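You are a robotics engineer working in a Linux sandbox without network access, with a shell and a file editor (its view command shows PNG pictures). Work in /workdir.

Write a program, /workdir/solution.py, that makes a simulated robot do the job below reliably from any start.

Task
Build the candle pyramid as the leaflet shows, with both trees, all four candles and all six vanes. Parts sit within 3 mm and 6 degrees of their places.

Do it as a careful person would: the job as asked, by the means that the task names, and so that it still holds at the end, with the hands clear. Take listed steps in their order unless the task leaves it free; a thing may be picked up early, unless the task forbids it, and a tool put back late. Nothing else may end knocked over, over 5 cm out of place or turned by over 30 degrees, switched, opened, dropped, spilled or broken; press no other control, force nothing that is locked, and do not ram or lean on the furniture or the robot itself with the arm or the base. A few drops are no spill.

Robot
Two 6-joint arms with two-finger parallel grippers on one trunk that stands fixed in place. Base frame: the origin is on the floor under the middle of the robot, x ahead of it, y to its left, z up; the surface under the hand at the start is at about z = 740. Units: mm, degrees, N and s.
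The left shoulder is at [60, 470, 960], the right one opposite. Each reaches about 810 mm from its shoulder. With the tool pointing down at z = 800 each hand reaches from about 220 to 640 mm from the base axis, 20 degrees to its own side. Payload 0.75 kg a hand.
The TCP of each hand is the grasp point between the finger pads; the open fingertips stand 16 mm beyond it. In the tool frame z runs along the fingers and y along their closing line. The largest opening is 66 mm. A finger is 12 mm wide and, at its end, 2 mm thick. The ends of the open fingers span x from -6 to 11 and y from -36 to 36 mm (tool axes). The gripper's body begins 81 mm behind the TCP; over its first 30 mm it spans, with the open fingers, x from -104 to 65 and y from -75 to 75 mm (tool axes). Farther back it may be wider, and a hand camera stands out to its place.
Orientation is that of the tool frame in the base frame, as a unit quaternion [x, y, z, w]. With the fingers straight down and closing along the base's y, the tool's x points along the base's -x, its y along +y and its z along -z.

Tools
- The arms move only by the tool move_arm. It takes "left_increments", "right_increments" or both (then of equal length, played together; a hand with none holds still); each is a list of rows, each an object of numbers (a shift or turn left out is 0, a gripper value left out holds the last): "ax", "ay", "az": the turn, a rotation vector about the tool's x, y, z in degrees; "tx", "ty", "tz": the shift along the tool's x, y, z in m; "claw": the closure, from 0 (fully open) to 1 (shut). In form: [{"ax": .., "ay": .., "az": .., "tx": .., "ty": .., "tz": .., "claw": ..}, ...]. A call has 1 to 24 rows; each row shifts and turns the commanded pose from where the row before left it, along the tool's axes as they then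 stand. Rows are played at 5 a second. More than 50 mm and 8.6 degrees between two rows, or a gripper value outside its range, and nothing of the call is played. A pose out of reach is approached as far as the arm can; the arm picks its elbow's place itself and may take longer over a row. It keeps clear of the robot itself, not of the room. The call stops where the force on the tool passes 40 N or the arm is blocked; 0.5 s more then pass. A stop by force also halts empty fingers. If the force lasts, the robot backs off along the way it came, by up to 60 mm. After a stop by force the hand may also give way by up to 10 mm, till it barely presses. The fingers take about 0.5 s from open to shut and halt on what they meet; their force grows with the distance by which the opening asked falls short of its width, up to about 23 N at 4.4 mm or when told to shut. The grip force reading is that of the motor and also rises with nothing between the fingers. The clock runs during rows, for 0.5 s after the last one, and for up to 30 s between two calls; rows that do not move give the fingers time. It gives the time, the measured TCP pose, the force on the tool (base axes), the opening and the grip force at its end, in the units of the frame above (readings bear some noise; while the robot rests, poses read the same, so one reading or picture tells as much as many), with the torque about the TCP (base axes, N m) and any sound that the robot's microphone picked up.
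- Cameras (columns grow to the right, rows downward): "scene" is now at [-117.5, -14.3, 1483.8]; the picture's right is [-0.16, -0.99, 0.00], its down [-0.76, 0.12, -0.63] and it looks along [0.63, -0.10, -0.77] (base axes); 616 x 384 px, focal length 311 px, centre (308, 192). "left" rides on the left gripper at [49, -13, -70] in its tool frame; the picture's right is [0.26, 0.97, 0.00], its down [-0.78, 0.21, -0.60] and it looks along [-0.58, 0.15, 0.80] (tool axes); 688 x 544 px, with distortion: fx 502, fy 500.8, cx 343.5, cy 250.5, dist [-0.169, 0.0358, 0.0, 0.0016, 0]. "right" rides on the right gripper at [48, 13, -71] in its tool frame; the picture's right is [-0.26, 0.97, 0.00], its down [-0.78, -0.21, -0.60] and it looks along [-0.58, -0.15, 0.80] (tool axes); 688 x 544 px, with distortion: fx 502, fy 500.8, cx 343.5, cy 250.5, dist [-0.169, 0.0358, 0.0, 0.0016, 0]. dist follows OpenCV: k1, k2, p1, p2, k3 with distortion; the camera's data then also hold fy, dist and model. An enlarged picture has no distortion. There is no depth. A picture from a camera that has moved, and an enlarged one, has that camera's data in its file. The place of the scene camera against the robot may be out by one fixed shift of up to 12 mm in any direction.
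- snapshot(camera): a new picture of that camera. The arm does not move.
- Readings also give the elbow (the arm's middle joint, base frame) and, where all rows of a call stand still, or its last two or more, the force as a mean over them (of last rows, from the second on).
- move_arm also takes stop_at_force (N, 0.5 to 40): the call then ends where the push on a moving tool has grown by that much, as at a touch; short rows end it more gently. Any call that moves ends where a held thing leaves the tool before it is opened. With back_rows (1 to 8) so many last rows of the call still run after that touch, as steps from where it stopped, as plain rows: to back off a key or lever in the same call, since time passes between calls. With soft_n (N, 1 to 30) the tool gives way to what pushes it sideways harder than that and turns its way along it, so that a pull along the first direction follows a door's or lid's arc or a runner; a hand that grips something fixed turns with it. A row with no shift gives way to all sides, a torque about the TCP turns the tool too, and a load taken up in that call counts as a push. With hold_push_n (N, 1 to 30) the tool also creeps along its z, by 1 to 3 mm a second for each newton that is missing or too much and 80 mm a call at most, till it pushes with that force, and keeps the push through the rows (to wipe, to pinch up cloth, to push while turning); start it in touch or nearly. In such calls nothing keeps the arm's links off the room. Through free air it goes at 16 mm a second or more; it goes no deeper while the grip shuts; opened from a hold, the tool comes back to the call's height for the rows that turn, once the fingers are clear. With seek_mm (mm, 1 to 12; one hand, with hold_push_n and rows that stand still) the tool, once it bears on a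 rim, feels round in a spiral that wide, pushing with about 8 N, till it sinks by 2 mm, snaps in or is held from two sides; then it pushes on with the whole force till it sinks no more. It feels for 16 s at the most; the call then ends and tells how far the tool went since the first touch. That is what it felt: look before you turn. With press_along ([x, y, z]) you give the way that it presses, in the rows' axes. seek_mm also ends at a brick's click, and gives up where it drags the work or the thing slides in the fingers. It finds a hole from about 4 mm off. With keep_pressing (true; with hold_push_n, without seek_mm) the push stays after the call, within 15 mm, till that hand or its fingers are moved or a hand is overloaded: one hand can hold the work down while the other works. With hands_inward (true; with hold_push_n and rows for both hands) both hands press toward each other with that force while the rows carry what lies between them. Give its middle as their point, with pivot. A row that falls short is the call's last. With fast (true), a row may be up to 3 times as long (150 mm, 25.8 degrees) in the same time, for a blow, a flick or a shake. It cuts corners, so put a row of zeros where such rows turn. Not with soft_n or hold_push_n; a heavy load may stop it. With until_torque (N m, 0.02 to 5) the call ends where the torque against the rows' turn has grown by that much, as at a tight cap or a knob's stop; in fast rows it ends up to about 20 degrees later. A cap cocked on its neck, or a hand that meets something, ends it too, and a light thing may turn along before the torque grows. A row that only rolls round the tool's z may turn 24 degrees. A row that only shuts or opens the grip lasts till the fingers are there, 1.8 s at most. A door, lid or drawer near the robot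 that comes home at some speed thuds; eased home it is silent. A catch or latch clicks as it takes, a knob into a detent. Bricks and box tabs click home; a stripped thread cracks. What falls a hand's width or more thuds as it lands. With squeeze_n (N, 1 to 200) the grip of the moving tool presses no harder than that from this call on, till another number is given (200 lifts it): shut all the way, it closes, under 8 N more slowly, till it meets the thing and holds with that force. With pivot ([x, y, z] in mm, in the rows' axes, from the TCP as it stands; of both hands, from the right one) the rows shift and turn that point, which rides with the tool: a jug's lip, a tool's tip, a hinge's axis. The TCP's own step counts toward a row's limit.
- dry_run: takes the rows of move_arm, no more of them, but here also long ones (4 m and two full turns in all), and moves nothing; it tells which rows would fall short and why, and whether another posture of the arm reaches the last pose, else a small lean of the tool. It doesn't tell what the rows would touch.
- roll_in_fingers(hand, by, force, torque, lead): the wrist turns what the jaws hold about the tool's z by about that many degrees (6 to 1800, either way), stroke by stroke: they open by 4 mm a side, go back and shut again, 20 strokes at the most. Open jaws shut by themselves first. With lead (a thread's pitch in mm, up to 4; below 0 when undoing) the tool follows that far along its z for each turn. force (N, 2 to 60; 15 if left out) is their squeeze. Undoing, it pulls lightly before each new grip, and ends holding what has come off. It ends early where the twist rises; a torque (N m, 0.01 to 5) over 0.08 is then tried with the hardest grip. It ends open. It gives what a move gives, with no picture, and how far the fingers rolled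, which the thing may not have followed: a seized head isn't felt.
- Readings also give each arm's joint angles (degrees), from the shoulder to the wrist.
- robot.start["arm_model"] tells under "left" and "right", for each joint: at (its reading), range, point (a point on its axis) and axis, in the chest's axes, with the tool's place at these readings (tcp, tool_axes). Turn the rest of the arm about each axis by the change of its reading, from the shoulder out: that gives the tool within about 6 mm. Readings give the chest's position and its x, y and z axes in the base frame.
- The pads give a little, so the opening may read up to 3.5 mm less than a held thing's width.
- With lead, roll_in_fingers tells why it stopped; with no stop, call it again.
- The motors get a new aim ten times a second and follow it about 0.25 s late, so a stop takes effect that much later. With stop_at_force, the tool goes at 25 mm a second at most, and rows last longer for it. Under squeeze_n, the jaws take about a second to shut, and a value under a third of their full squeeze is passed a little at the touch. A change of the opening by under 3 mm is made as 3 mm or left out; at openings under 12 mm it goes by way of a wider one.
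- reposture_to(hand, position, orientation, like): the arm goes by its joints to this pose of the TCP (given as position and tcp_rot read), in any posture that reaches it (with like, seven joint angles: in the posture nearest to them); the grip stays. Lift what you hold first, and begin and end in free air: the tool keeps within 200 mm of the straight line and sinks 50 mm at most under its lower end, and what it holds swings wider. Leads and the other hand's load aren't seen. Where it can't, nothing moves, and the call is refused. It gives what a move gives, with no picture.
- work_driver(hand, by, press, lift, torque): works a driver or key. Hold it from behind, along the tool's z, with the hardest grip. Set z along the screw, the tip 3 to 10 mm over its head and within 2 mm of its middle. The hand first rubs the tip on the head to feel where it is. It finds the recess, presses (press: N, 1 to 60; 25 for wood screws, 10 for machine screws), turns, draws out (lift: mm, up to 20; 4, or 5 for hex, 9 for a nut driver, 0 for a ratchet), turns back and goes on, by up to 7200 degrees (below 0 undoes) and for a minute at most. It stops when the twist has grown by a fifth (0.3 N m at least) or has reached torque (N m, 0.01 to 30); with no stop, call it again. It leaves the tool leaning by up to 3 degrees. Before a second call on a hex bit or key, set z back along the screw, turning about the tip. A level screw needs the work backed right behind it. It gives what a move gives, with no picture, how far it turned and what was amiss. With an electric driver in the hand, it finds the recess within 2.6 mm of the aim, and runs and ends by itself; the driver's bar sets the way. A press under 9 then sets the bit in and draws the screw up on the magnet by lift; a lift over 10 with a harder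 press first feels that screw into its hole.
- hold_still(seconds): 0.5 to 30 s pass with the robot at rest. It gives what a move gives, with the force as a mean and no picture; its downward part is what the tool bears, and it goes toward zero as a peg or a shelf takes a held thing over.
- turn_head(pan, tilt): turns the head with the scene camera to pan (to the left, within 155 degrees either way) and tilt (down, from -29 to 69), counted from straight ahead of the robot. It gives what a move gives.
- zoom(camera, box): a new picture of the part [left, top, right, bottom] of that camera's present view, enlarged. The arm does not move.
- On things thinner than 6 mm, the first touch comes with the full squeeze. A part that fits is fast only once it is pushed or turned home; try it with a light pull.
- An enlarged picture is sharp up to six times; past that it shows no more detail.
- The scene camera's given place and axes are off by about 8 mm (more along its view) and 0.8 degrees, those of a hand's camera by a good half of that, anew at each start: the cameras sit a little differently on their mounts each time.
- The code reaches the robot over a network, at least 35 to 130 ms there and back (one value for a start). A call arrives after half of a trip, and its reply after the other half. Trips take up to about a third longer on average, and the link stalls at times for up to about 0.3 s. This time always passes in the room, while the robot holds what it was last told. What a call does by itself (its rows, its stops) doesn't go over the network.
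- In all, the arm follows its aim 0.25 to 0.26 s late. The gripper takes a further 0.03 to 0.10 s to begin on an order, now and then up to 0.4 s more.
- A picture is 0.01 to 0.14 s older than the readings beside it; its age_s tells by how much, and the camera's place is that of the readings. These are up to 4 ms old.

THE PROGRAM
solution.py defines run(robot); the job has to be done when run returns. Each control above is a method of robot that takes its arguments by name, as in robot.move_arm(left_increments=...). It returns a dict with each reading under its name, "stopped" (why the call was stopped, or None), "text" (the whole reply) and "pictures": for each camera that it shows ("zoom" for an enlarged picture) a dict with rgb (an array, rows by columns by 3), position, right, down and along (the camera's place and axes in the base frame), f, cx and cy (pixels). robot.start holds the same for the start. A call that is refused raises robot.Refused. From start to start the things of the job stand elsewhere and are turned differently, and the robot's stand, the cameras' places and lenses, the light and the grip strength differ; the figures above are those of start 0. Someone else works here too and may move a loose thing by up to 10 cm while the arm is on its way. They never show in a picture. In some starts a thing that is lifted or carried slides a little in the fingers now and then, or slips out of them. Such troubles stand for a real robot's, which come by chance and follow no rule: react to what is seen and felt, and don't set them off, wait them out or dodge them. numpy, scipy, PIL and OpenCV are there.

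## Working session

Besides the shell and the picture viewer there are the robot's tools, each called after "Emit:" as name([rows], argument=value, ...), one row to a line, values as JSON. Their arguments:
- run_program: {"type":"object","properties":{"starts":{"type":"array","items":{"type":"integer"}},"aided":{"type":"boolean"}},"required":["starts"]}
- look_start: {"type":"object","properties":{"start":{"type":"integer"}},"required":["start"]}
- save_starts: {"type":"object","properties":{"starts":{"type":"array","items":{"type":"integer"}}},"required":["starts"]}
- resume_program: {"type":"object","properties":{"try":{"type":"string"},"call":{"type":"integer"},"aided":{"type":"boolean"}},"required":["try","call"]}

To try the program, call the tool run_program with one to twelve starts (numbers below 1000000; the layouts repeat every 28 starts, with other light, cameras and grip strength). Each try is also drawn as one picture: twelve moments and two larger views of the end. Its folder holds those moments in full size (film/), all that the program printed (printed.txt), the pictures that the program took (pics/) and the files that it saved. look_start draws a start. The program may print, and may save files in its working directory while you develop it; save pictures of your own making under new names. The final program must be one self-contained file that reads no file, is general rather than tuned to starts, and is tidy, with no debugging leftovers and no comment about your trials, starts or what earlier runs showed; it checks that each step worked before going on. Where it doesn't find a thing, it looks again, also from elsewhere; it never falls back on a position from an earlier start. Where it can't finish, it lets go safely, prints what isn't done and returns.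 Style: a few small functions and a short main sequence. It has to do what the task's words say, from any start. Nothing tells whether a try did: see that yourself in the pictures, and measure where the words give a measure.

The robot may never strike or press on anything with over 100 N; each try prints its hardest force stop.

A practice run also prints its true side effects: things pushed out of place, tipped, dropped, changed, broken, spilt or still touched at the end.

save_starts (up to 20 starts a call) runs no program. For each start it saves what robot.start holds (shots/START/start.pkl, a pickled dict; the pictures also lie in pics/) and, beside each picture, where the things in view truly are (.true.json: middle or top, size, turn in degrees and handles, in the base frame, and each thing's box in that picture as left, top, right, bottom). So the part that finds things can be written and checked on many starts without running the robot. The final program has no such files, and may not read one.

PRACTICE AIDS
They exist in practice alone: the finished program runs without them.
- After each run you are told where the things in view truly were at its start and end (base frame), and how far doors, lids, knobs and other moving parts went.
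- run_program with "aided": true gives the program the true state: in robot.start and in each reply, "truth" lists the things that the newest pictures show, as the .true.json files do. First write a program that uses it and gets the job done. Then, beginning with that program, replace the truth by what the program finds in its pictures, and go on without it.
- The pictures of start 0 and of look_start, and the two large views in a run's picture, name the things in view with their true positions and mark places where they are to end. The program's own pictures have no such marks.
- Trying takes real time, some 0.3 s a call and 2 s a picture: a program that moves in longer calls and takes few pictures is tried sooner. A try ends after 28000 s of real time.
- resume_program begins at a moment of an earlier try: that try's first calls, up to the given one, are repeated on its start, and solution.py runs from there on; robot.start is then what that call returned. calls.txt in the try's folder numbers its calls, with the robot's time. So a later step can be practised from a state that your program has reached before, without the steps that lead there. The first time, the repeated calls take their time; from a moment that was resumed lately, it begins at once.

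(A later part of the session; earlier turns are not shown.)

```bash
cd /workdir; cat src/l_hands.py src/m_main.py
```

```text
# ---------------------------------------------------------------- picking, passing and placing

def grasp(arm, part, grip, width):
    """Goes in from the standoff and shuts the fingers on a part; gives the part's pose in the hand."""
    goal, opening = part.pose @ grip, arm.opening
    arm.settle(goal @ shift(z=-22), (0, 0, 12), (1.6, 1.6, 3))
    arm.line(goal @ shift(z=-8), stride=5.0, free=False)
    blocked = arm.feed(goal, goal[:3, 2]) > 3
    if not blocked:
        arm.open_to(0)
    print(f"   grasp miss {arm.miss(goal).round(1)} opening {arm.opening} width {width}")  #D
    if blocked or not max(width - 5, 0.3) < arm.opening < width + 3:
        show(world_of[0], "badgrasp", [world_of[0].hand_picture(arm), zoom_on(world_of[0], part)], part)  #D
        let_go(arm, opening)
        raise Trouble(f"the fingers did not close on the {part.name} as expected")
    return inverse(grip @ shift(*(inverse(goal) @ arm.pose)[:3, 3] * [1, 0, 1]))


def take(arm, part, local):
    arm.load, arm.held_opening = part, arm.opening
    part.failed_grips.pop()
    part.parent, part.local, part.seat, part.sure, part.views = arm.stance, local, None, False, []


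def let_go(arm, opening):
    arm.load = None
    arm.open_to(opening)
    arm.line(arm.pose @ shift(z=-STANDOFF), stride=6.0, free=False)


def lift(world, arm, opening):
    """Lifts a part that was just gripped; puts it back if it jams in a holder and raises the board."""
    part, start = arm.load, arm.pose
    boards = [board for board in world.all("rack", "tray") if gaps([board], part.pose, np.insert(part.corners, 3, 0, 1)) < -2]
    arm.line(shift(z=world.headroom(part)) @ start, stride=4.0, free=False)
    pictures = close_views(world, arm, part.centre)[0]
    if any(came_along(world, board, pictures) for board in boards):
        arm.line(start, stride=3.0, free=False)
        part.failed_grips.append(inverse(part.local))
        part.ride_on(None)
        let_go(arm, opening)
        raise Trouble(f"the {part.name} jams in its holder")
    check_grip(world, arm, pictures)


def pick(world, part, arm, way_in, grip, width, opening):
    """Looks at a part once more from just before it, takes it and lifts it."""
    part.failed_grips.append(way_in)
    world.park(arm.other)
    pictures = part.views or [zoom_on(world, part)]
    world.travel(arm, arm.true.joints_for(part.pose @ way_in @ shift(z=-STANDOFF)))
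    arm.open_to(WIDEST)
    picture, part.sure = world.hand_picture(arm), False
    before = part.pose  #D
    unknowns = [Loose(part, spread(4, 4)), Drift(arm.stance, spread(0.8, 0.12))]
    outlines = fit(pictures + [picture], [part], world.things, unknowns, (16, 8, 4, 2))
    share = agreement([outline for outline in outlines if outline.picture is picture])[0]
    show(world, "standoff_" + part.name, [picture], part)  #D
    print(f"   standoff share {share:.2f} moved {offset(part.pose, before).round(1)}")  #D
    if share < 0.27:
        raise Trouble(f"the {part.name} is no longer where it was")
    arm.open_to(opening)
    part.pose = part.pose @ way_in @ inverse(grip)
    take(arm, part, grasp(arm, part, grip, width))
    lift(world, arm, opening)


def draw_nearer(world, part):
    """Hooks the shut fingers behind a part that no grip reaches, and slides it toward the robot."""
    cost, *plan = hook_plan(world, part)
    if cost == np.inf:
        raise Trouble(f"no hand can take the {part.name} where it lies")
    arm, hand, pull = plan
    print(f"  hook {arm.side} at {hand[:3, 3].round()} lean {angle_between(hand[:3, 2], -UP):.0f} pull {pull.round()}")  #D
    world.park(arm.other)
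    arm.open_to(0)
    world.travel(arm, arm.true.joints_for(shift(z=LIFT) @ hand))
    arm.settle(shift(z=9) @ hand, FINGERTIP)
    arm.feed(hand, -UP, FINGERTIP)
    show(world, "hook", [world.hand_picture(arm), zoom_on(world, part)], part)  #D
    arm.line(shift(*pull) @ hand, stride=3.0, free=False)
    show(world, "hooked", [world.hand_picture(arm), zoom_on(world, part)], part)  #D
    arm.line(shift(z=LIFT) @ arm.pose, stride=5.0, free=False)
    part.pose, part.sure = shift(*pull / 3) @ part.pose, False


def tow_base(world):
    """Slides the base a little toward the robot, if a hand can take hold of it."""
    base, (cost, arm, grip, opening) = world.one("base"), tow_plan(world)
    print(f"  tow {arm.side} cost {cost:.1f} at {grip[:3, 3].round()} lean {angle_between(grip[:3, 2], -UP):.0f}")  #D
    if cost < np.inf:
        world.park(arm.other)
        world.travel(arm, arm.true.joints_for(base.pose @ grip @ shift(z=-STANDOFF)))
        arm.open_to(opening)
        grasp(arm, base, grip, 21.0)
        held = inverse(arm.pose) @ base.pose
        arm.line(shift(-TOW) @ arm.pose, stride=3.0, free=False)
        base.pose = shift(*(arm.pose @ held - base.pose)[:2, 3]) @ base.pose
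        let_go(arm, opening)
        take_stock(world)


def spin_rotor(world, arm, hands):
    """Dips the shut fingertips behind a blade and leads them round the hub."""
    world.park(arm.other)
    arm.open_to(0)
    world.travel(arm, arm.true.joints_for(shift(z=LIFT + 15) @ hands[0]))
    arm.line(hands[0], stride=5.0, free=False)
    show(world, "sweep", [world.hand_picture(arm), world.scene_picture(world.one("hub").centre, 320)])  #D
    arm.follow(arm.joints_at(hands[1:]), free=False)
    show(world, "swept", [world.hand_picture(arm), world.scene_picture(world.one("hub").centre, 320)])  #D
    arm.line(shift(z=LIFT + 15) @ hands[-1], stride=5.0, free=False)
    take_stock(world)


def set_aside(world, arm):
    """Lays the held part on the table, feeling for it, so that it can be taken anew."""
    part, (cost, hand, opening) = arm.load, aside_plan(world, arm)
    if cost == np.inf:
        raise Trouble(f"there is no room to lay the {part.name} down")
    world.park(arm.other)
    world.travel(arm, arm.true.joints_for(shift(z=LIFT) @ hand))
    arm.feed(hand, -UP, beyond=3.0)
    part.ride_on(None)
    part.setbacks = 0
    let_go(arm, opening)


def hand_over(world, giver, joints, grip, width):
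    """Passes the held part to the other hand."""
    part, taker = giver.load, giver.other
    part.failed_grips.append(grip)
    world.park(taker)
    world.travel(giver, joints)
    taker.open_to(WIDEST)
    world.travel(taker, taker.true.joints_for(part.pose @ grip @ shift(z=-STANDOFF - 20)))
    pictures = [world.hand_picture(giver), zoom_on(world, part), world.hand_picture(taker)]
    check_grip(world, giver, pictures)
    unknowns = [Loose(part, in_fingers(giver, 1)), Drift(taker.stance, spread(1.5, 0.2)), Loose(pictures[1].camera, spread(0.01, 0.08))]
    outlines = fit(pictures, [part], world.things, unknowns, (12, 6, 3, 2))
    show(world, "meeting_" + part.name, pictures, part)  #D
    print(f"   meeting share {agreement(outlines)[0]:.2f} drift {taker.stance.drift.round(1)}")  #D
    taker.open_to(min(width + 14, WIDEST))
    take(taker, part, grasp(taker, part, grip, width))
    let_go(giver, min(giver.opening + 14, WIDEST))
    check_grip(world, taker, close_views(world, taker, part.centre)[0])


def lower(arm, seat, attempt, height):
    """Lowers the held part from a height over its seat, a little to one side on later attempts; gives how far short it stays."""
    way, foot = -seat.pose[:3, 2], arm.load.local[:3, 3]
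    aside = turn("z", 137.5 * attempt) @ shift(0.45 * np.sqrt(max(attempt - 1, 0))) @ turn("z", -137.5 * attempt)
    goal = seat.pose @ aside @ inverse(arm.load.local)
    arm.settle(shift(*-way * height) @ goal, foot, (0.8, 0.8, 1.5), free=height > STEPS[arm.load.name][2])
    return arm.feed(goal, way, foot, 5.0, 8)


def insert(world, arm, seat):
    """Sets the held part into its seat under the eye of the other hand, aiming anew till it is seen to be in."""
    part, depth = arm.load, STEPS[arm.load.name][2]
    for attempt in range(7):
        if has_entered(part, seat):
            height = rise(part, seat) + 3
        else:
            height, goal = depth + 3, seat.pose @ inverse(part.local)
            if attempt:
                arm.line(shift(z=depth + HOVER - 6 - rise(part, seat)) @ arm.pose, stride=5.0, free=False)
            if attempt % 3 == 0:
                watch(world, arm, part.position - HOVER / 2 * UP, [goal, goal @ shift(z=-STANDOFF)])
            aim(world, arm, seat)
        short = lower(arm, seat, attempt, height)
        print(f"   attempt {attempt} short {short:.1f}")  #D
        aim(world, arm, seat)
        print(f"   before release off seat {offset(part.pose, seat.pose).round(1)} misfit {misfit(part, seat):.2f}")  #D
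        if (short < 3 and misfit(part, seat) < 1.2) or (in_slot(part, seat) and (attempt > 1 or rise(part, seat) < 6)):
            return
    raise Trouble(f"the {part.name} does not go into its place")


def press_home(world, part, seat):
    """Presses a vane down into its slot with shut fingertips; gives the arm that did it."""
    cost, arm, hand = press_plan(world, part)
    if cost == np.inf:
        raise Trouble(f"no hand can press the {part.name} home")
    print(f"  press {arm.side} cost {cost:.1f} lean {angle_between(hand[:3, 2], -UP):.0f} rise {rise(part, seat):.1f}")  #D
    world.park(arm.other)
    arm.open_to(0)
    world.travel(arm, arm.true.joints_for(shift(z=LIFT) @ hand))
    arm.settle(shift(z=7) @ hand, FINGERTIP)
    arm.feed(shift(z=-rise(part, seat)) @ hand, -UP, FINGERTIP, 6.0, 6)
    show(world, "press", [world.hand_picture(arm), zoom_on(world, part)], part)  #D
    arm.line(shift(z=LIFT + 15) @ hand, stride=5.0, free=False)
    return turn_to(world, part.centre, 220, left_out=part) or arm


def confirm(world, arm, part, seat):
    """Checks by a hand's camera that a part sits in its seat, and presses it home if it sticks."""
    part.parent, part.local = seat.parent, seat.local
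    share = measure_seated(world, arm, part, seat)
    for _ in range(3):
        if share > 0.5 and sticks(part, seat):
            share = measure_seated(world, press_home(world, part, seat), part, seat)
    if share < 0.5 or not sits(part, seat):
        part.ride_on(None)
        part.seat, part.sure = None, False
        raise Trouble(f"the {part.name} does not seem to sit in its place")


def place(world, arm, seat, spin, opening):
    part = arm.load
    part.local = part.local @ inverse(spin)
    world.park(arm.other)
    world.travel(arm, arm.true.joints_for(seat.pose @ shift(z=STEPS[part.name][2] + HOVER) @ inverse(part.local)))
    try:
        insert(world, arm, seat)
    except Trouble:
        if not in_slot(part, seat):
            raise
    part.ride_on(None)
    let_go(arm, opening)
    arm.open_to(WIDEST)
    confirm(world, arm, part, seat)


# ---------------------------------------------------------------- the job

def free_seats(world, name):
    carrier, places, _ = STEPS[name]
    seats = [Frame(place, world.one(carrier)) for place in places]
    if name == "hub":
        seats[0].local = seats[0].local @ turn("z", heading(world.one("base").pose[:, 0]) - heading(seats[0].pose[:, 0]))
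    taken = [part.seat.local[:3, 3] for part in world.all(name) if part.seat is not None]
    return [seat for seat in seats if all(np.linalg.norm(seat.local[:3, 3] - other) > 5 for other in taken)]


def review(world, name):
    """Makes sure of the loose parts of a kind, searching for one if none is known; notes those that sit in a seat."""
    if not make_sure(world, name):
        take_stock(world)
        if not make_sure(world, name):
            hunt(world, name)
    for part in world.loose(name):
        for seat in free_seats(world, name):
            if np.linalg.norm(part.centre - carry(seat.pose, part.middle)) < 18 and sits(part, seat):
                break


def next_pick(world, name):
    """The plan for picking up a part of a kind, first of all one that lies where the pyramid grows."""
    loose, seats = world.loose(name), free_seats(world, name)
    in_the_way = [part for part in loose if any(np.linalg.norm(part.position - seat.position) < 25 for seat in seats)]
    close_by = [part for part in loose if np.linalg.norm(part.centre - world.one("base").centre) < 240]
    for parts in filter(None, (in_the_way, close_by, loose)):
        plan = pick_plan(world, parts, seats)
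        if plan[0] < 9 or (plan[0] < np.inf and parts is in_the_way):
            break
    return plan


def better_spin(world, limit):
    """A way to turn a free slot toward an arm, if the next vane then costs less than a limit: the arm and its poses."""
    hub, plans = world.one("hub"), [(limit,)]
    home, slots = hub.pose, np.array([heading(seat.pose[:, 0]) for seat in free_seats(world, "vane")])
    for arm in world.arms:
        angle = min(wrapped(heading(arm.true.shoulder[:3, 3] - hub.position) - 25 * SIDES[arm.side] - slots), key=abs)
        effort, *sweep = sweep_plan(world, angle)
        if effort < np.inf and abs(angle) > 10:
            hub.pose = home @ turn("z", angle)
            plans.append((next_pick(world, "vane")[0] + effort / 2 + 1, *sweep))
            hub.pose = home
            print(f"  spin option {angle:.0f} for {arm.side}: effort {effort:.1f} by {sweep[0].side}, cost {plans[-1][0]:.1f} against {limit:.1f}")  #D
    return cheapest(plans)[1:]


def fetch(world, name):
    """Picks up a part of a kind, or first spins the rotor or draws the part nearer where that is needed."""
    cost, part, *plan = next_pick(world, name)
    sweep = better_spin(world, cost) if name == "vane" and cost > 5 else ()
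    print(f"  pick {name} cost {cost:.1f} {plan[0].side} at {plan[2][:3, 3].round()} lean {angle_between((part.pose @ plan[1])[:3, 2], -UP):.0f} width {plan[3]} open {plan[4]:.0f} skew {angle_between(plan[1][:3, 1], plan[2][:3, 1]):.0f}") if not sweep else 0  #D
    if sweep:
        spin_rotor(world, *sweep)
    elif cost < np.inf:
        pick(world, part, *plan)
    else:
        draw_nearer(world, part)


def deliver(world, arm):
    """Gets the held part into a free seat, passing it between the hands where its grip does not suit."""
    name = arm.load.name
    seats = free_seats(world, name)
    for passes in (1, 0, None):
        direct = place_plan(world, arm, seats)
        if direct[0] < PASSING or passes is None:
            break
        cost, *plan = pass_plan(world, arm, next(itertools.islice(onward_costs(world, arm.load, seats), passes, None)), direct[0])
        print(f"  pass cost {cost:.1f} direct {direct[0]:.1f}", plan and (plan[1][:3, 3].round(), arm.true.tool(plan[0])[:3, 3].round()))  #D
        if cost == np.inf:
            break
        hand_over(world, arm, *plan)
        arm = arm.other
    print(f"  place cost {direct[0]:.1f} {arm.side} open {direct[3]:.0f}")  #D
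    if direct[0] == np.inf:
        raise Trouble(f"the {name} cannot be set in as it is held")
    place(world, arm, *direct[1:])


def advance(world, name):
    """Takes the next step toward seating one more part of a kind."""
    if not world.holders():
        if out_of_reach(world):
            tow_base(world)
        review(world, name)
        if world.loose(name):
            fetch(world, name)
    for arm in world.holders():
        deliver(world, arm)


def recover(world):
    """Gets the hands clear after a setback, makes sure of what they hold or lays it down, and looks the table over."""
    for arm in world.arms:
        if arm.has_lost_load():
            world.forget(arm.load)
            arm.load = None
        world.back_off(arm)
    for arm in world.holders():
        world.park(arm.other)
        arm.load.setbacks += 1
        if arm.load.setbacks > 2:
            set_aside(world, arm)
        else:
            world.park(arm)
            watch(world, arm, arm.load.centre)
            check_grip(world, arm, close_views(world, arm, arm.load.centre)[0])
    take_stock(world)


def complete(world, name):
    """Fills all seats for a kind of part, as long as there is progress."""
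    tries, shaken = 0, False
    while free_seats(world, name):
        missing, tries = len(free_seats(world, name)), tries + 1
        print(name, "try", tries, "call", callno(world), "cpu", round(_tm.process_time()))  #D
        if tries > 14:
            raise Trouble(f"a {name} could not be set in")
        try:
            if shaken:
                recover(world)
            shaken = False
            advance(world, name)
        except SETBACKS as trouble:
            print("Setback:", trouble)
            _tb.print_exc(file=_sys.stdout) if not isinstance(trouble, Trouble) else 0  #D
            shaken = True
        if len(free_seats(world, name)) < missing:
            tries = 0
            dump_state(world, name + str(COUNTS[name] - missing + 1))  #D


def prepare(world):
    """Finds the fixtures and calibrates the arms and cameras against them."""
    for _ in range(3):
        world.things = []
        try:
            survey = world.survey()
            find_fixtures(world, survey)
            share = calibrate(world, survey)
            print("calibrated", share)  #D
            if share > 0.6:
                return
        except SETBACKS as trouble:
            print("Setback:", trouble)
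    raise Trouble("the base and the boards could not be made out")


def look_again(world, part):
    """Takes a second, close look at a seated part that is in doubt."""
    try:
        confirm(world, turn_to(world, part.centre, 220, left_out=part) or world.arms[0], part, part.seat)
    except SETBACKS as trouble:
        print("Setback:", trouble)


def build(world):
    for _ in range(3):
        for name in STEPS:
            if free_seats(world, name):
                take_stock(world)
                complete(world, name)
        for part in inspect(world):
            look_again(world, part)
        if not world.loose(*STEPS):
            return
    raise Trouble("some parts do not stay in their places")


def withdraw(world):
    """Lays down what is still held and takes the hands out of the way."""
    for arm in world.arms:
        try:
            world.back_off(arm)
            if arm.load is not None and not arm.has_lost_load():
                set_aside(world, arm)
            world.park(arm)
        except SETBACKS as trouble:
            print("Setback:", trouble)


def run(robot):
    world = World(robot)
    try:
        prepare(world)
        dump_state(world, "calibrated")  #D
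        build(world)
        print("The pyramid is built.")
    except SETBACKS as trouble:
        seated = [part.name for part in world.things if part.seat is not None]
        print(f"Not finished: {trouble}. Still to be set in:",
              ", ".join(f"{count - seated.count(name)} x {name}" for name, count in COUNTS.items() if seated.count(name) < count))
    withdraw(world)
```

```bash
cd /workdir; cat src/k_look.py src/h_world.py
```

```text
# ---------------------------------------------------------------- looking closely

IN_FINGERS = spread([2.5, 0.5, 2.5], [1.2, 6, 1.2])
SLIPS = chain(shift(np.arange(-10, 11, 5)), shift(z=np.arange(-5, 21, 5)), turn("y", np.arange(-96, 97, 8)))
ON_CARRIER = spread([1, 1, 0.2], [0.4, 0.4, 4])
IN_SEAT = spread([1.5, 1.5, 3], [2, 2, 4])


def zoom_on(world, part):
    return world.scene_picture(part.centre, 3.2 * part.radius + 60)


def turn_to(world, point, distance, eyes=(), left_out=None, ahead=()):
    """Turns a free hand's camera to a point, from another side than some eyes; gives that arm, if any."""
    sides, options = np.array([world.head.position, *eyes]) - point, []
    busy = [body for arm in world.holders() for body in arm.stance.bodies] + list(ahead)
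    for arm in (arm for arm in world.arms if arm.load is None):
        joints = viewpoints(arm, point, distance, world.fixed() + busy, 45 if busy else 30)
        places = (arm.true.tool(joints) @ arm.mount)[:, :3, 3]
        cost = awkwardness(joints) + np.abs(joints - arm.joints).mean(1) / 60 + np.linalg.norm(point - arm.true.shoulder[:3, 3]) / 150
        cost += 3 * screened(world.fixed(left_out) + busy, point, places)
        cost -= angle_between((places - point)[:, None], sides).min(1, initial=55) / 20
        options += [(cost.min(), arm, joints[cost.argmin()])] if len(cost) else []
    if not options:
        return None
    _, arm, joints = cheapest(options)
    if not busy:
        world.park(arm.other)
    world.travel(arm, joints)
    arm.open_to(WIDEST)
    return arm


def look_at(world, point, distance, earlier=(), left_out=None):
    """A picture of a point by a free hand, from a side that the earlier pictures did not see; a list of one or none."""
    arm = turn_to(world, point, distance, [picture.camera.position for picture in earlier], left_out)
    return [world.hand_picture(arm)] if arm else []


def watch(world, arm, point, poses=()):
    """Brings the free hand's camera to bear on a point near the held part, clear of the holding hand's next poses."""
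    ahead = [body for pose in poses for body in gripper_bodies(WIDEST, Frame(pose))]
    for distance in (220, 300):
        if turn_to(world, point, distance, [arm.stance.camera.position], arm.load, ahead):
            break


def locate(world, part):
    """Looks at a loose part from several sides till its pose is sure, and forgets it if it isn't there."""
    part.views = [zoom_on(world, part)]
    for _ in range(3):
        part.views += look_at(world, part.centre, 240, part.views, part)
        share = identify(world, part, part.views)
        show(world, "locate_" + part.name, part.views, part)  #D
        part.sure = share > 0.72
        if part.sure or share < 0.25:
            break
    if share < 0.45:
        world.forget(part)


def make_sure(world, name):
    """Looks closely at the loose parts of a kind whose pose is in doubt; gives those that are left."""
    for part in world.loose(name):
        if not part.sure:
            locate(world, part)
    return world.loose(name)


def share_shown(world, pictures, bodies):
    """How much of some bodies' outlines the pictures show right where they are thought to be, and that many points."""
    outlines = [Outline(picture, body, world.things) for picture in pictures for body in bodies if in_view(picture, body)]
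    for outline in outlines:
        outline.measure(3)
    return agreement(outlines)


def follow_fixture(world, picture, body):
    """Finds the base or a board again if it was moved, with all that it carries."""
    riders = world.riders(body)
    if share_shown(world, [picture], riders)[0] < 0.4:
        search = Search(picture, world.fixed(*riders)[:-1], 3, world.top)
        tried = [(share_shown(world, [picture], riders)[1] * 1.3, body.pose)]
        for _, body.pose in search.poses(body, body.pose @ turn("z", np.arange(-40, 41, 4)), body.position, 150, 3):
            tried.append((agreement(fit([picture], riders, world.things, [Loose(body, FLAT)], (14, 8, 4, 2)))[1], body.pose))
        print(f"   fixture {body.name} {[round(t[0]) for t in tried]} moved {offset(best(tried)[1], tried[0][1]).round(1)}")  #D
        body.pose = best(tried)[1]


def follow_rotor(world, hub):
    """Finds how far the seated hub has spun, and which of its slots hold vanes."""
    pictures, home = [world.scene_picture(hub.centre, 320)], hub.pose
    for vane in world.riders(hub) + world.loose("vane"):
        if vane.name == "vane" and vane.centre[2] > hub.position[2]:
            world.forget(vane)
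    vanes = [world.add("vane", slot, hub) for slot in SLOTS]
    follow_spin(world, hub, pictures)
    for vane, slot in zip(vanes, SLOTS):
        vane.seat = Frame(slot, hub)
        if agreement(fit(pictures, [vane], world.things, [Loose(vane, IN_SEAT)], (9, 5, 3, 2)))[0] < 0.55:
            world.forget(vane)
    print(f"   rotor holds {len(world.riders(hub)) - 1}")  #D
    if world.riders(hub) == [hub]:
        hub.pose = home


def take_stock(world):
    """Looks the table over: follows the fixtures, forgets parts that are gone and finds those that are missing."""
    for arm in world.arms:
        world.park(arm)
    picture = world.survey()
    for body in world.all("base", "rack", "tray"):
        follow_fixture(world, picture, body)
    for hub in (hub for hub in world.all("hub") if hub.seat is not None):
        follow_rotor(world, hub)
    for part in world.loose(*STEPS):
        area = Search(picture, world.fixed(part)[:-1], 2).match(part, part.pose, 2)[0]
        share = share_shown(world, [picture], [part])[0]
        print(f"   stock {part.name} area {area:.0f} share {share:.2f} at {part.centre.round()}") if share < 0.4 and part.sure else 0  #D
        part.sure &= share > 0.2
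        if area < LOOKS[part.name][2] / 2 and share < 0.4:
            world.forget(part)
            print(f"   gone {part.name} {area:.0f} {share:.2f} at {part.centre.round()}")  #D
    for name in LOOKS:
        find_parts(world, picture, name, COUNTS[name] - len(world.all(name)))
    show(world, "stock", [picture])  #D


def hunt(world, name):
    """Searches the table with the hands' cameras for a part that the scene camera does not find."""
    spots = [np.array([x, y, TABLE]) for x in (320, 480, 640) for y in (-600, -400, -200, 0, 200, 400, 600)]
    for spot in sorted(spots, key=lambda spot: np.linalg.norm(spot - world.one("base").position)):
        for picture in look_at(world, spot, 330) if inset(world.top, spot) > 0 else ():
            if find_parts(world, picture, name, 1) and make_sure(world, name):
                return
    raise Trouble(f"no {name} is in sight")


def in_fingers(arm, looseness):
    """The covariance of the held part's pose: it may slide and swivel between the pads."""
    spin = lever(arm.load.position - arm.stance.position) @ block_diag(*[arm.pose[:3, :3]] * 2)
    return looseness ** 2 * spin @ IN_FINGERS @ spin.T


def check_grip(world, arm, pictures, looseness=1.0):
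    """Measures how the part sits in the fingers, searching more widely if it has slid."""
    part, before = arm.load, arm.load.local
    arm.check_load()
    share = agreement(fit(pictures, [part], world.things, [Loose(part, in_fingers(arm, looseness))], (16, 9, 5, 3)))[0]
    if share < 0.65:
        searches = searches_for(world, part, pictures)
        slid = sorted(arm.pose @ SLIPS @ before, key=lambda pose: -sum(search.match(part, pose, 0)[0] for search in searches))
        poses = [part.pose, arm.pose @ before, *slid[:5]]
        _, share, part.pose = best([try_pose(world, part, pose, searches, in_fingers(arm, 1)) for pose in poses])
    print(f"   in hand share {share:.2f} moved {offset(part.local @ inverse(before), np.eye(4)).round(1)} opening {arm.opening}")  #D
    show(world, "grip_" + part.name, pictures, part)  #D
    if share < 0.4:
        part.local = before
        raise Trouble(f"the {part.name} is not in the hand as it should be")


def came_along(world, board, pictures):
    """Whether a board has risen with a part that was being drawn out of it."""
    home, hits = board.pose, []
    for height, tilt in ((0, 0.2), (LIFT / 2, 3), (LIFT, 3)):
        board.pose = shift(z=height) @ home
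        unknown = Loose(board, spread([3, 3, 1 + tilt], [tilt, tilt, 2]))
        hits.append(agreement(fit(pictures, [board], world.things, [unknown], (14, 8, 4, 2)))[1])
    board.pose = home
    print(f"   board {board.name} hits {[int(h) for h in hits]}")  #D
    return max(hits) > 2 * hits[0] + 6


def follow_spin(world, carrier, pictures):
    """Finds how far the turntable or the hub has spun, with the parts that it carries."""
    riders, home, tried = world.riders(carrier), carrier.pose, []
    for angles in (range(-24, 25, 8), [*range(-176, -24, 8), *range(32, 180, 8)]) if carrier.name in SPINNING else ():
        for angle in angles:
            carrier.pose = home @ turn("z", angle)
            share, hits = agreement(fit(pictures, riders, world.things, [Loose(carrier, ON_CARRIER)], (12, 5)))
            tried.append((hits * (1 if abs(angle) < 30 else 0.8) - 2 * np.sqrt(abs(angle)), share, carrier.pose))
        _, share, carrier.pose = best(tried)
        print(f"   spin {carrier.name} share {share:.2f} by {offset(carrier.pose, home)[5]:.0f}") if share < 0.6 or abs(offset(carrier.pose, home)[5]) > 8 else 0  #D
        if share > 0.6:
            break


def close_views(world, arm, point):
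    """Pictures of a point by a hand, the scene camera and the other hand if near, and the unknowns for their errors."""
    pictures = [world.hand_picture(arm), world.scene_picture(point, 230)]
    errors = [Drift(arm.stance, spread(0.8, 0.12)), Loose(pictures[1].camera, spread(0.01, 0.08))]
    x, y, z = carry(inverse(arm.other.stance.camera.pose), point)
    if 2.5 * np.hypot(x, y) < z < 380:
        return pictures + [world.hand_picture(arm.other)], errors + [Drift(arm.other.stance, spread(0.8, 0.12))]
    return pictures, errors


def aim(world, arm, seat):
    """Measures the held part against the thing that carries its seat."""
    part, carrier = arm.load, seat.parent
    before, was = arm.load.local, seat.pose  #D
    pictures, errors = close_views(world, arm, (part.centre + seat.position) / 2)
    looseness = 0.35 if len(pictures) < 3 else 1.0
    check_grip(world, arm, pictures, looseness)
    follow_spin(world, carrier, pictures)
    unknowns = [Loose(part, in_fingers(arm, looseness)), Loose(carrier, ON_CARRIER), *errors]
    pyramid = world.riders(world.one("base"))
    outlines = fit(pictures, [part] + pyramid, world.things, unknowns, (12, 6, 3))
    share = agreement([outline for outline in outlines if outline.body is not part])[0]
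    if min(share, agreement(outlines, carrier)[0]) < 0.33:
        raise Trouble("the pyramid is not where it was")
    outlines = fit(pictures, [part, carrier] + world.all(*GUIDES.get(part.name, ())), world.things, unknowns, (3, 2))
    show(world, "aim_" + part.name, pictures, part)  #D
    print(f"   aim all {share:.2f} share {agreement(outlines, part)[0]:.2f} carrier {agreement(outlines, carrier)[0]:.2f} in hand {offset(part.local @ inverse(before), np.eye(4)).round(1)} seat {offset(seat.pose, was).round(1)} drift {arm.stance.drift.round(1)}")  #D


def misfit(part, seat):
    """How far a part is off a seat, turned the best way round, as a share of what is allowed."""
    offs = np.array([offset(pose, seat.pose) for pose in part.pose @ Grips(part.name).symmetries])
    twists = np.abs(offs[:, 5]) / 9 * (part.name in ("beam", "vane"))
    return np.max([np.linalg.norm(offs[:, :3], axis=1) / 2.6, np.linalg.norm(offs[:, 3:5], axis=1) / 5.5, twists], 0).min()


def rise(part, seat):
    return carry(inverse(seat.pose), part.position)[2]


def has_entered(part, seat):
    """Whether a part has gone into the mouth of a seat."""
    relative = inverse(seat.pose) @ part.pose
    highest = np.max(carry(relative, part.corners)[:, 2] - part.corners[:, 2])
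    return np.hypot(*relative[:2, 3]) < 2.8 and -3 < highest < STEPS[part.name][2] - 3 and relative[2, 2] > 0.975


def in_slot(part, seat):
    """Whether a part is a vane in its slot, from which it would lift the hub if it were drawn out."""
    return part.name == "vane" and has_entered(part, seat)


def sticks(part, seat):
    return in_slot(part, seat) and rise(part, seat) > 2


def sits(part, seat):
    """Whether a part is in a seat; it is noted as seated or as loose accordingly."""
    part.seat = seat if in_slot(part, seat) or misfit(part, seat) < 1 else None
    part.ride_on(part.seat and seat.parent)
    return part.seat is seat


def measure_seated(world, arm, part, seat):
    """Measures a part that is in its seat or nearly so; gives the share of its outline that was seen."""
    pictures, errors = close_views(world, arm, part.centre)
    follow_spin(world, seat.parent, pictures)
    follow_spin(world, part, pictures)
    unknowns = [Loose(part, IN_SEAT), Loose(seat.parent, ON_CARRIER), *errors]
    share = agreement(fit(pictures, world.riders(world.one("base")), world.things, unknowns, (14, 7, 3, 2)), part)[0]
    show(world, "seated_" + part.name, pictures, part)  #D
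    print(f"   after release share {share:.2f} off seat {offset(part.pose, seat.pose).round(1)}")  #D
    return share


def inspect(world):
    """Looks at the pyramid from several sides; gives the parts that are not clearly seen in their seats."""
    base, pictures, doubtful = world.one("base"), [], []
    for _ in range(3):
        pictures += look_at(world, base.position + 90 * UP, 330, pictures)
    errors = [Drift(picture.camera.parent, spread(0.8, 0.12)) for picture in pictures]
    pictures.append(world.scene_picture(base.position + 90 * UP, 380))
    for name in SPINNING:
        follow_spin(world, world.one(name), pictures)
    fit(pictures, world.riders(base), world.things, [*errors, Loose(pictures[-1].camera, spread(0.01, 0.08))], (8, 4, 2))
    for part in world.all(*STEPS):
        share, hits = agreement(fit(pictures, [part], world.things, [Loose(part, IN_SEAT)], (6, 3, 2)))
        print(f"   inspect {part.name} share {share:.2f} hits {hits} off {offset(part.pose, part.seat.pose).round(1)}")  #D
        if share < 0.3 or misfit(part, part.seat) > 1 or sticks(part, part.seat):
            doubtful.append(part)
    show(world, "inspect", pictures)  #D
    return doubtful


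# ---------------------------------------------------------------- the world as the cameras see it

TABLE_COLOUR = np.array([68.0, 104.0, 95.0])
FLAT = spread([8, 8, 0.6], [0.15, 0.15, 3])
FACING = turn("z", np.arange(-120, -59, 4))
LANDMARKS = "base", "rack", "tray", "candle", "post", "shaft"


def table_gain(rgb):
    """What a camera's colours must be multiplied by so that the table has its true colour, if it is in view."""
    pixels = rgb[::3, ::3].reshape(-1, 3).astype(float)
    light, red, blue = tones(pixels).T
    table = (light > 3.9) & (red < -0.2) & (red > -0.75) & (blue < 0.12) & (blue > -0.35)
    return TABLE_COLOUR / np.median(pixels[table], 0) if table.mean() > 0.06 else None


class World:
    """The robot and all that it knows of the things on the table."""

    def __init__(self, robot):
        self.robot, reply = robot, robot.turn_head(pan=0, tilt=50)
        self.arms = [Arm(robot, side, reply, self.shoot(side)) for side in SIDES]
        self.arms[0].other, self.arms[1].other = self.arms[::-1]
        self.view = self.shoot("scene")
        self.head = Frame(camera_pose(self.view))
        self.gains = {name: [] for name in ("scene", *SIDES)}
        self.trunk, self.things, self.top = Body("trunk", SHAPES["trunk"], np.eye(4)), [], None
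        for arm in self.arms:
            arm.follow([arm.joints - [0, 10, 0, 0, 0, 0], arm.rest])

    def shoot(self, camera):
        return self.robot.snapshot(camera=camera)["pictures"][camera]

    def add(self, name, pose, parent=None):
        self.things.append(Body(name, SHAPES[name], pose, parent))
        return self.things[-1]

    def forget(self, part):
        self.things = [thing for thing in self.things if not thing.rides_on(part)]

    def riders(self, body):
        return [thing for thing in self.things if thing.rides_on(body)]

    def all(self, *names):
        return [thing for thing in self.things if thing.name in names]

    def loose(self, *names):
        return [part for part in self.all(*names) if part.seat is None and all(part is not arm.load for arm in self.arms)]

    def holders(self):
        return [arm for arm in self.arms if arm.load is not None]

    def one(self, name):
        return self.all(name)[0]

    def fixed(self, *left_out):
        return [thing for thing in self.things if thing not in left_out] + [self.trunk]

    def obstacles(self, arm):
        return self.fixed(arm.load) + arm.other.stance.bodies

    def develop(self, name, shot, camera, wide=True):
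        gain = table_gain(shot["rgb"]) if wide and len(self.gains[name]) < 9 else None
        self.gains[name] += [] if gain is None else [gain]
        return Picture(shot, camera, np.median(self.gains[name] or [np.ones(3)], 0),
                       [body for arm in self.arms for body in (arm.stance.gripper if name == arm.side else arm.stance.bodies)])

    def hand_picture(self, arm):
        return self.develop(arm.side, self.shoot(arm.side), arm.stance.camera)

    def zoom(self, middle, f):
        """An enlarged shot of the scene camera round a direction, given as its slopes."""
        size = np.array(self.view["rgb"].shape[1::-1])
        half = size / 2 * max(self.view["f"] / f, 1 / 6)
        centre = np.clip(np.array([self.view["cx"], self.view["cy"]]) + self.view["f"] * np.array(middle), half, size - half)
        return self.robot.zoom(camera="scene", box=np.rint([*centre - half, *centre + half]).astype(int).tolist())["pictures"]["zoom"]

    def scene_picture(self, point, height):
        """A picture of the scene camera that shows so many mm round a point."""
        seen = carry(inverse(self.head.pose), point)
        shot = self.zoom(seen[:2] / seen[2], len(self.view["rgb"]) * np.linalg.norm(seen) / height)
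        return self.develop("scene", shot, Frame(inverse(camera_pose(self.view)) @ camera_pose(shot), self.head), False)

    def survey(self):
        """A sharp picture of the whole table, put together from enlarged ones."""
        def lens(f, cx, cy, **_):
            return np.array([[f, 0, cx - 0.5], [0, f, cy - 0.5], [0, 0, 1]])

        whole = dict(f=1100.0, cx=1090.0, cy=370.0, rgb=np.zeros((720, 2180, 3), np.uint8))
        tiles = [self.zoom((u, v), 1250) for u in (-0.7, -0.235, 0.235, 0.7) for v in (-0.16, 0.13)]
        for shot in [self.shoot("scene"), *tiles]:
            warp = lens(**shot) @ (inverse(camera_pose(shot)) @ camera_pose(self.view))[:3, :3] @ np.linalg.inv(lens(**whole))
            cv2.warpPerspective(shot["rgb"], warp, (2180, 720), whole["rgb"], cv2.INTER_LINEAR | cv2.WARP_INVERSE_MAP,
                                cv2.BORDER_TRANSPARENT)
        return self.develop("scene", whole, self.head)

    def travel(self, arm, joints, margin=25.0):
        path = route(arm, arm.joints, joints, burden(arm), self.obstacles(arm), margin)
        arm.stance.drift = np.zeros(6)
        arm.follow(path, stride=42.0 if arm.load is None else 28.0)
        arm.check_load()

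    def headroom(self, part):
        """How far a part has to be lifted to come clear of all else."""
        lifts = np.arange(LIFT, 130, 10)
        return lifts[gaps(self.fixed(part), shift(z=lifts), body_balls(part, part.pose), 8).argmax()]

    def back_off(self, arm):
        """Draws a hand that is close to something straight up or, if it is empty and that gives more room, back."""
        steps = np.linspace(0, 45 if arm.load is None else self.headroom(arm.load), 6)
        ways = np.stack([shift(z=steps) @ arm.pose, arm.pose @ shift(z=-steps)])
        rooms = gaps(self.obstacles(arm), ways, burden(arm)) - 100 * np.isnan(arm.joints_at(ways)).any(-1)
        if rooms[0, 0] < 12:
            arm.line(ways[np.argmax(rooms.sum(1) + [90 * (arm.load is not None), 0]), -1], stride=5.0, free=False)

    def park(self, arm):
        if np.abs(arm.rest - arm.joints).max() > 6:
            self.travel(arm, arm.rest)


def table_top(picture):
    """The outline of the table."""
    table = cv2.morphologyEx(np.uint8(picture.chances()[..., FLOOR] > 0.5), cv2.MORPH_OPEN, np.ones((7, 7)))
    contour = max(cv2.findContours(table, cv2.RETR_EXTERNAL, cv2.CHAIN_APPROX_SIMPLE)[0], key=cv2.contourArea)
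    return ConvexHull(picture.on_level(cv2.convexHull(contour)[:, 0], TABLE)[:, :2]).equations


def find_fixture(world, search, name, turns):
    """Finds one of the large things that stand flat on the table."""
    body = Body(name, SHAPES[name], np.eye(4))
    found = []
    for seed in search.seeds(body.solids[0].material, 45, 3):
        found += search.poses(body, turns, np.r_[seed[:2], TABLE], 150, 1)
    if not found:
        raise Trouble(f"the {name} is not in sight")
    return found


def set_down(world, picture, name, pose):
    body = world.add(name, pose)
    return agreement(fit([picture], [body], world.things, [Loose(body, FLAT)], (14, 8, 4, 2)))[0]


def find_fixtures(world, picture):
    """Finds the base, the leaflet and the two boards, with the parts that stand in the rack's holders."""
    world.top = table_top(picture)
    search = Search(picture, [], 3, world.top)
    for name, turns in (("base", turn("z", np.arange(0, 180, 4))), ("leaflet", FACING)):
        set_down(world, picture, name, best(find_fixture(world, search, name, turns))[1])
        search.explain(world.things[-1])
    boards = [(score, pose, name) for name in ("rack", "tray") for score, pose in find_fixture(world, search, name, FACING)]
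    pairs = [(a, b) for a in boards for b in boards
             if a[2] == "rack" and b[2] == "tray" and np.linalg.norm(a[1][:3, 3] - b[1][:3, 3]) > 240]
    if not pairs:
        raise Trouble("the boards are not in sight")
    for _, pose, name in max(pairs, key=lambda pair: pair[0][0] + pair[1][0]):
        set_down(world, picture, name, pose)
    rack, = world.all("rack")
    for name, holders in (("candle", CANDLE_HOLDERS), ("post", POST_HOLDERS), ("shaft", [SHAFT_HOLDER])):
        for at in holders:
            world.add(name, shift(*at, 8.0), rack).sure = True


def absorb_view(world, calibration):
    """Takes a picture with a hand whose place is still in doubt, and improves the arm's calibration with it."""
    arm, first, landmarks = calibration.arm, len(calibration.stances) < 3, world.all(*LANDMARKS)
    picture, stance = world.hand_picture(arm), arm.stance
    outlines = [Outline(picture, body, world.things) for body in landmarks if in_view(picture, body)]
    stance.camera.pose = nudged(stance.camera.pose, line_up(picture, outlines, *((75, 7) if first else (30, 2)))[0])
    loose = Loose(stance.camera, spread(15, 3))
    share, count = agreement(fit([picture], landmarks, world.things, [loose], (12, 8, 4, 2)))
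    if share > 0.45 and count > 60:
        calibration.add(stance, stance.camera.pose, np.r_[1.5, 1.5, 1.5, 0.25, 0.25, 0.25] + loose.doubt)
        return [picture]
    stance.update()
    return []


def look_around(world, calibration):
    """Looks at the base and the nearer board from many sides."""
    arm, (base,), pictures, used = calibration.arm, world.all("base"), [], [calibration.arm.joints]
    board = min(world.all("rack", "tray"), key=lambda body: np.linalg.norm(body.centre - arm.true.shoulder[:3, 3]))
    between = (base.centre + board.centre) / 2
    for point in [base.centre, between, base.centre, board.centre, between] * 3:
        choices = viewpoints(arm, point, 330, world.obstacles(arm), 70 if len(pictures) < 3 else 45)
        if len(choices) and len(pictures) < 9:
            novelty = np.linalg.norm((choices[:, None] - used) * [1, 1.5, 1.5, 1, 1, 0.5], axis=2).min(1)
            used.append(choices[np.argmax(novelty)])
            world.travel(arm, used[-1], 45)
            pictures += absorb_view(world, calibration)
    world.park(arm)
    if len(pictures) < 4:
        raise Trouble(f"the {arm.side} camera does not see the base")
    return pictures


def reconcile(world, calibrations, pictures):
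    """Fits both arms, the scene camera and the fixtures to all pictures, trusting the arms' model more and more."""
    drifts = []
    for calibration in calibrations:
        for stance, (camera, _) in calibration.stances.items():
            drifts.append(Drift(stance, None))
            drifts[-1].move(offset(camera @ inverse(stance.camera.local), stance.pose))
    unknowns = [*calibrations, *drifts, Loose(world.head, spread(12, 1)),
                *(Loose(body, FLAT) for body in world.all("base", "rack", "tray"))]
    for looseness, width in ((4, 18), (4, 10), (1.5, 6), (0.6, 4), (0.25, 3), (0.25, 2)):
        for drift in drifts:
            drift.covariance = spread(looseness, looseness / 5)
        outlines = fit(pictures, world.all(*LANDMARKS), world.things, unknowns, [width])
    return agreement(outlines)[0]


def calibrate(world, survey):
    """Learns where the hands and the cameras truly are."""
    calibrations = [Calibration(arm) for arm in world.arms]
    return reconcile(world, calibrations, [survey] + [p for each in calibrations for p in look_around(world, each)])
```

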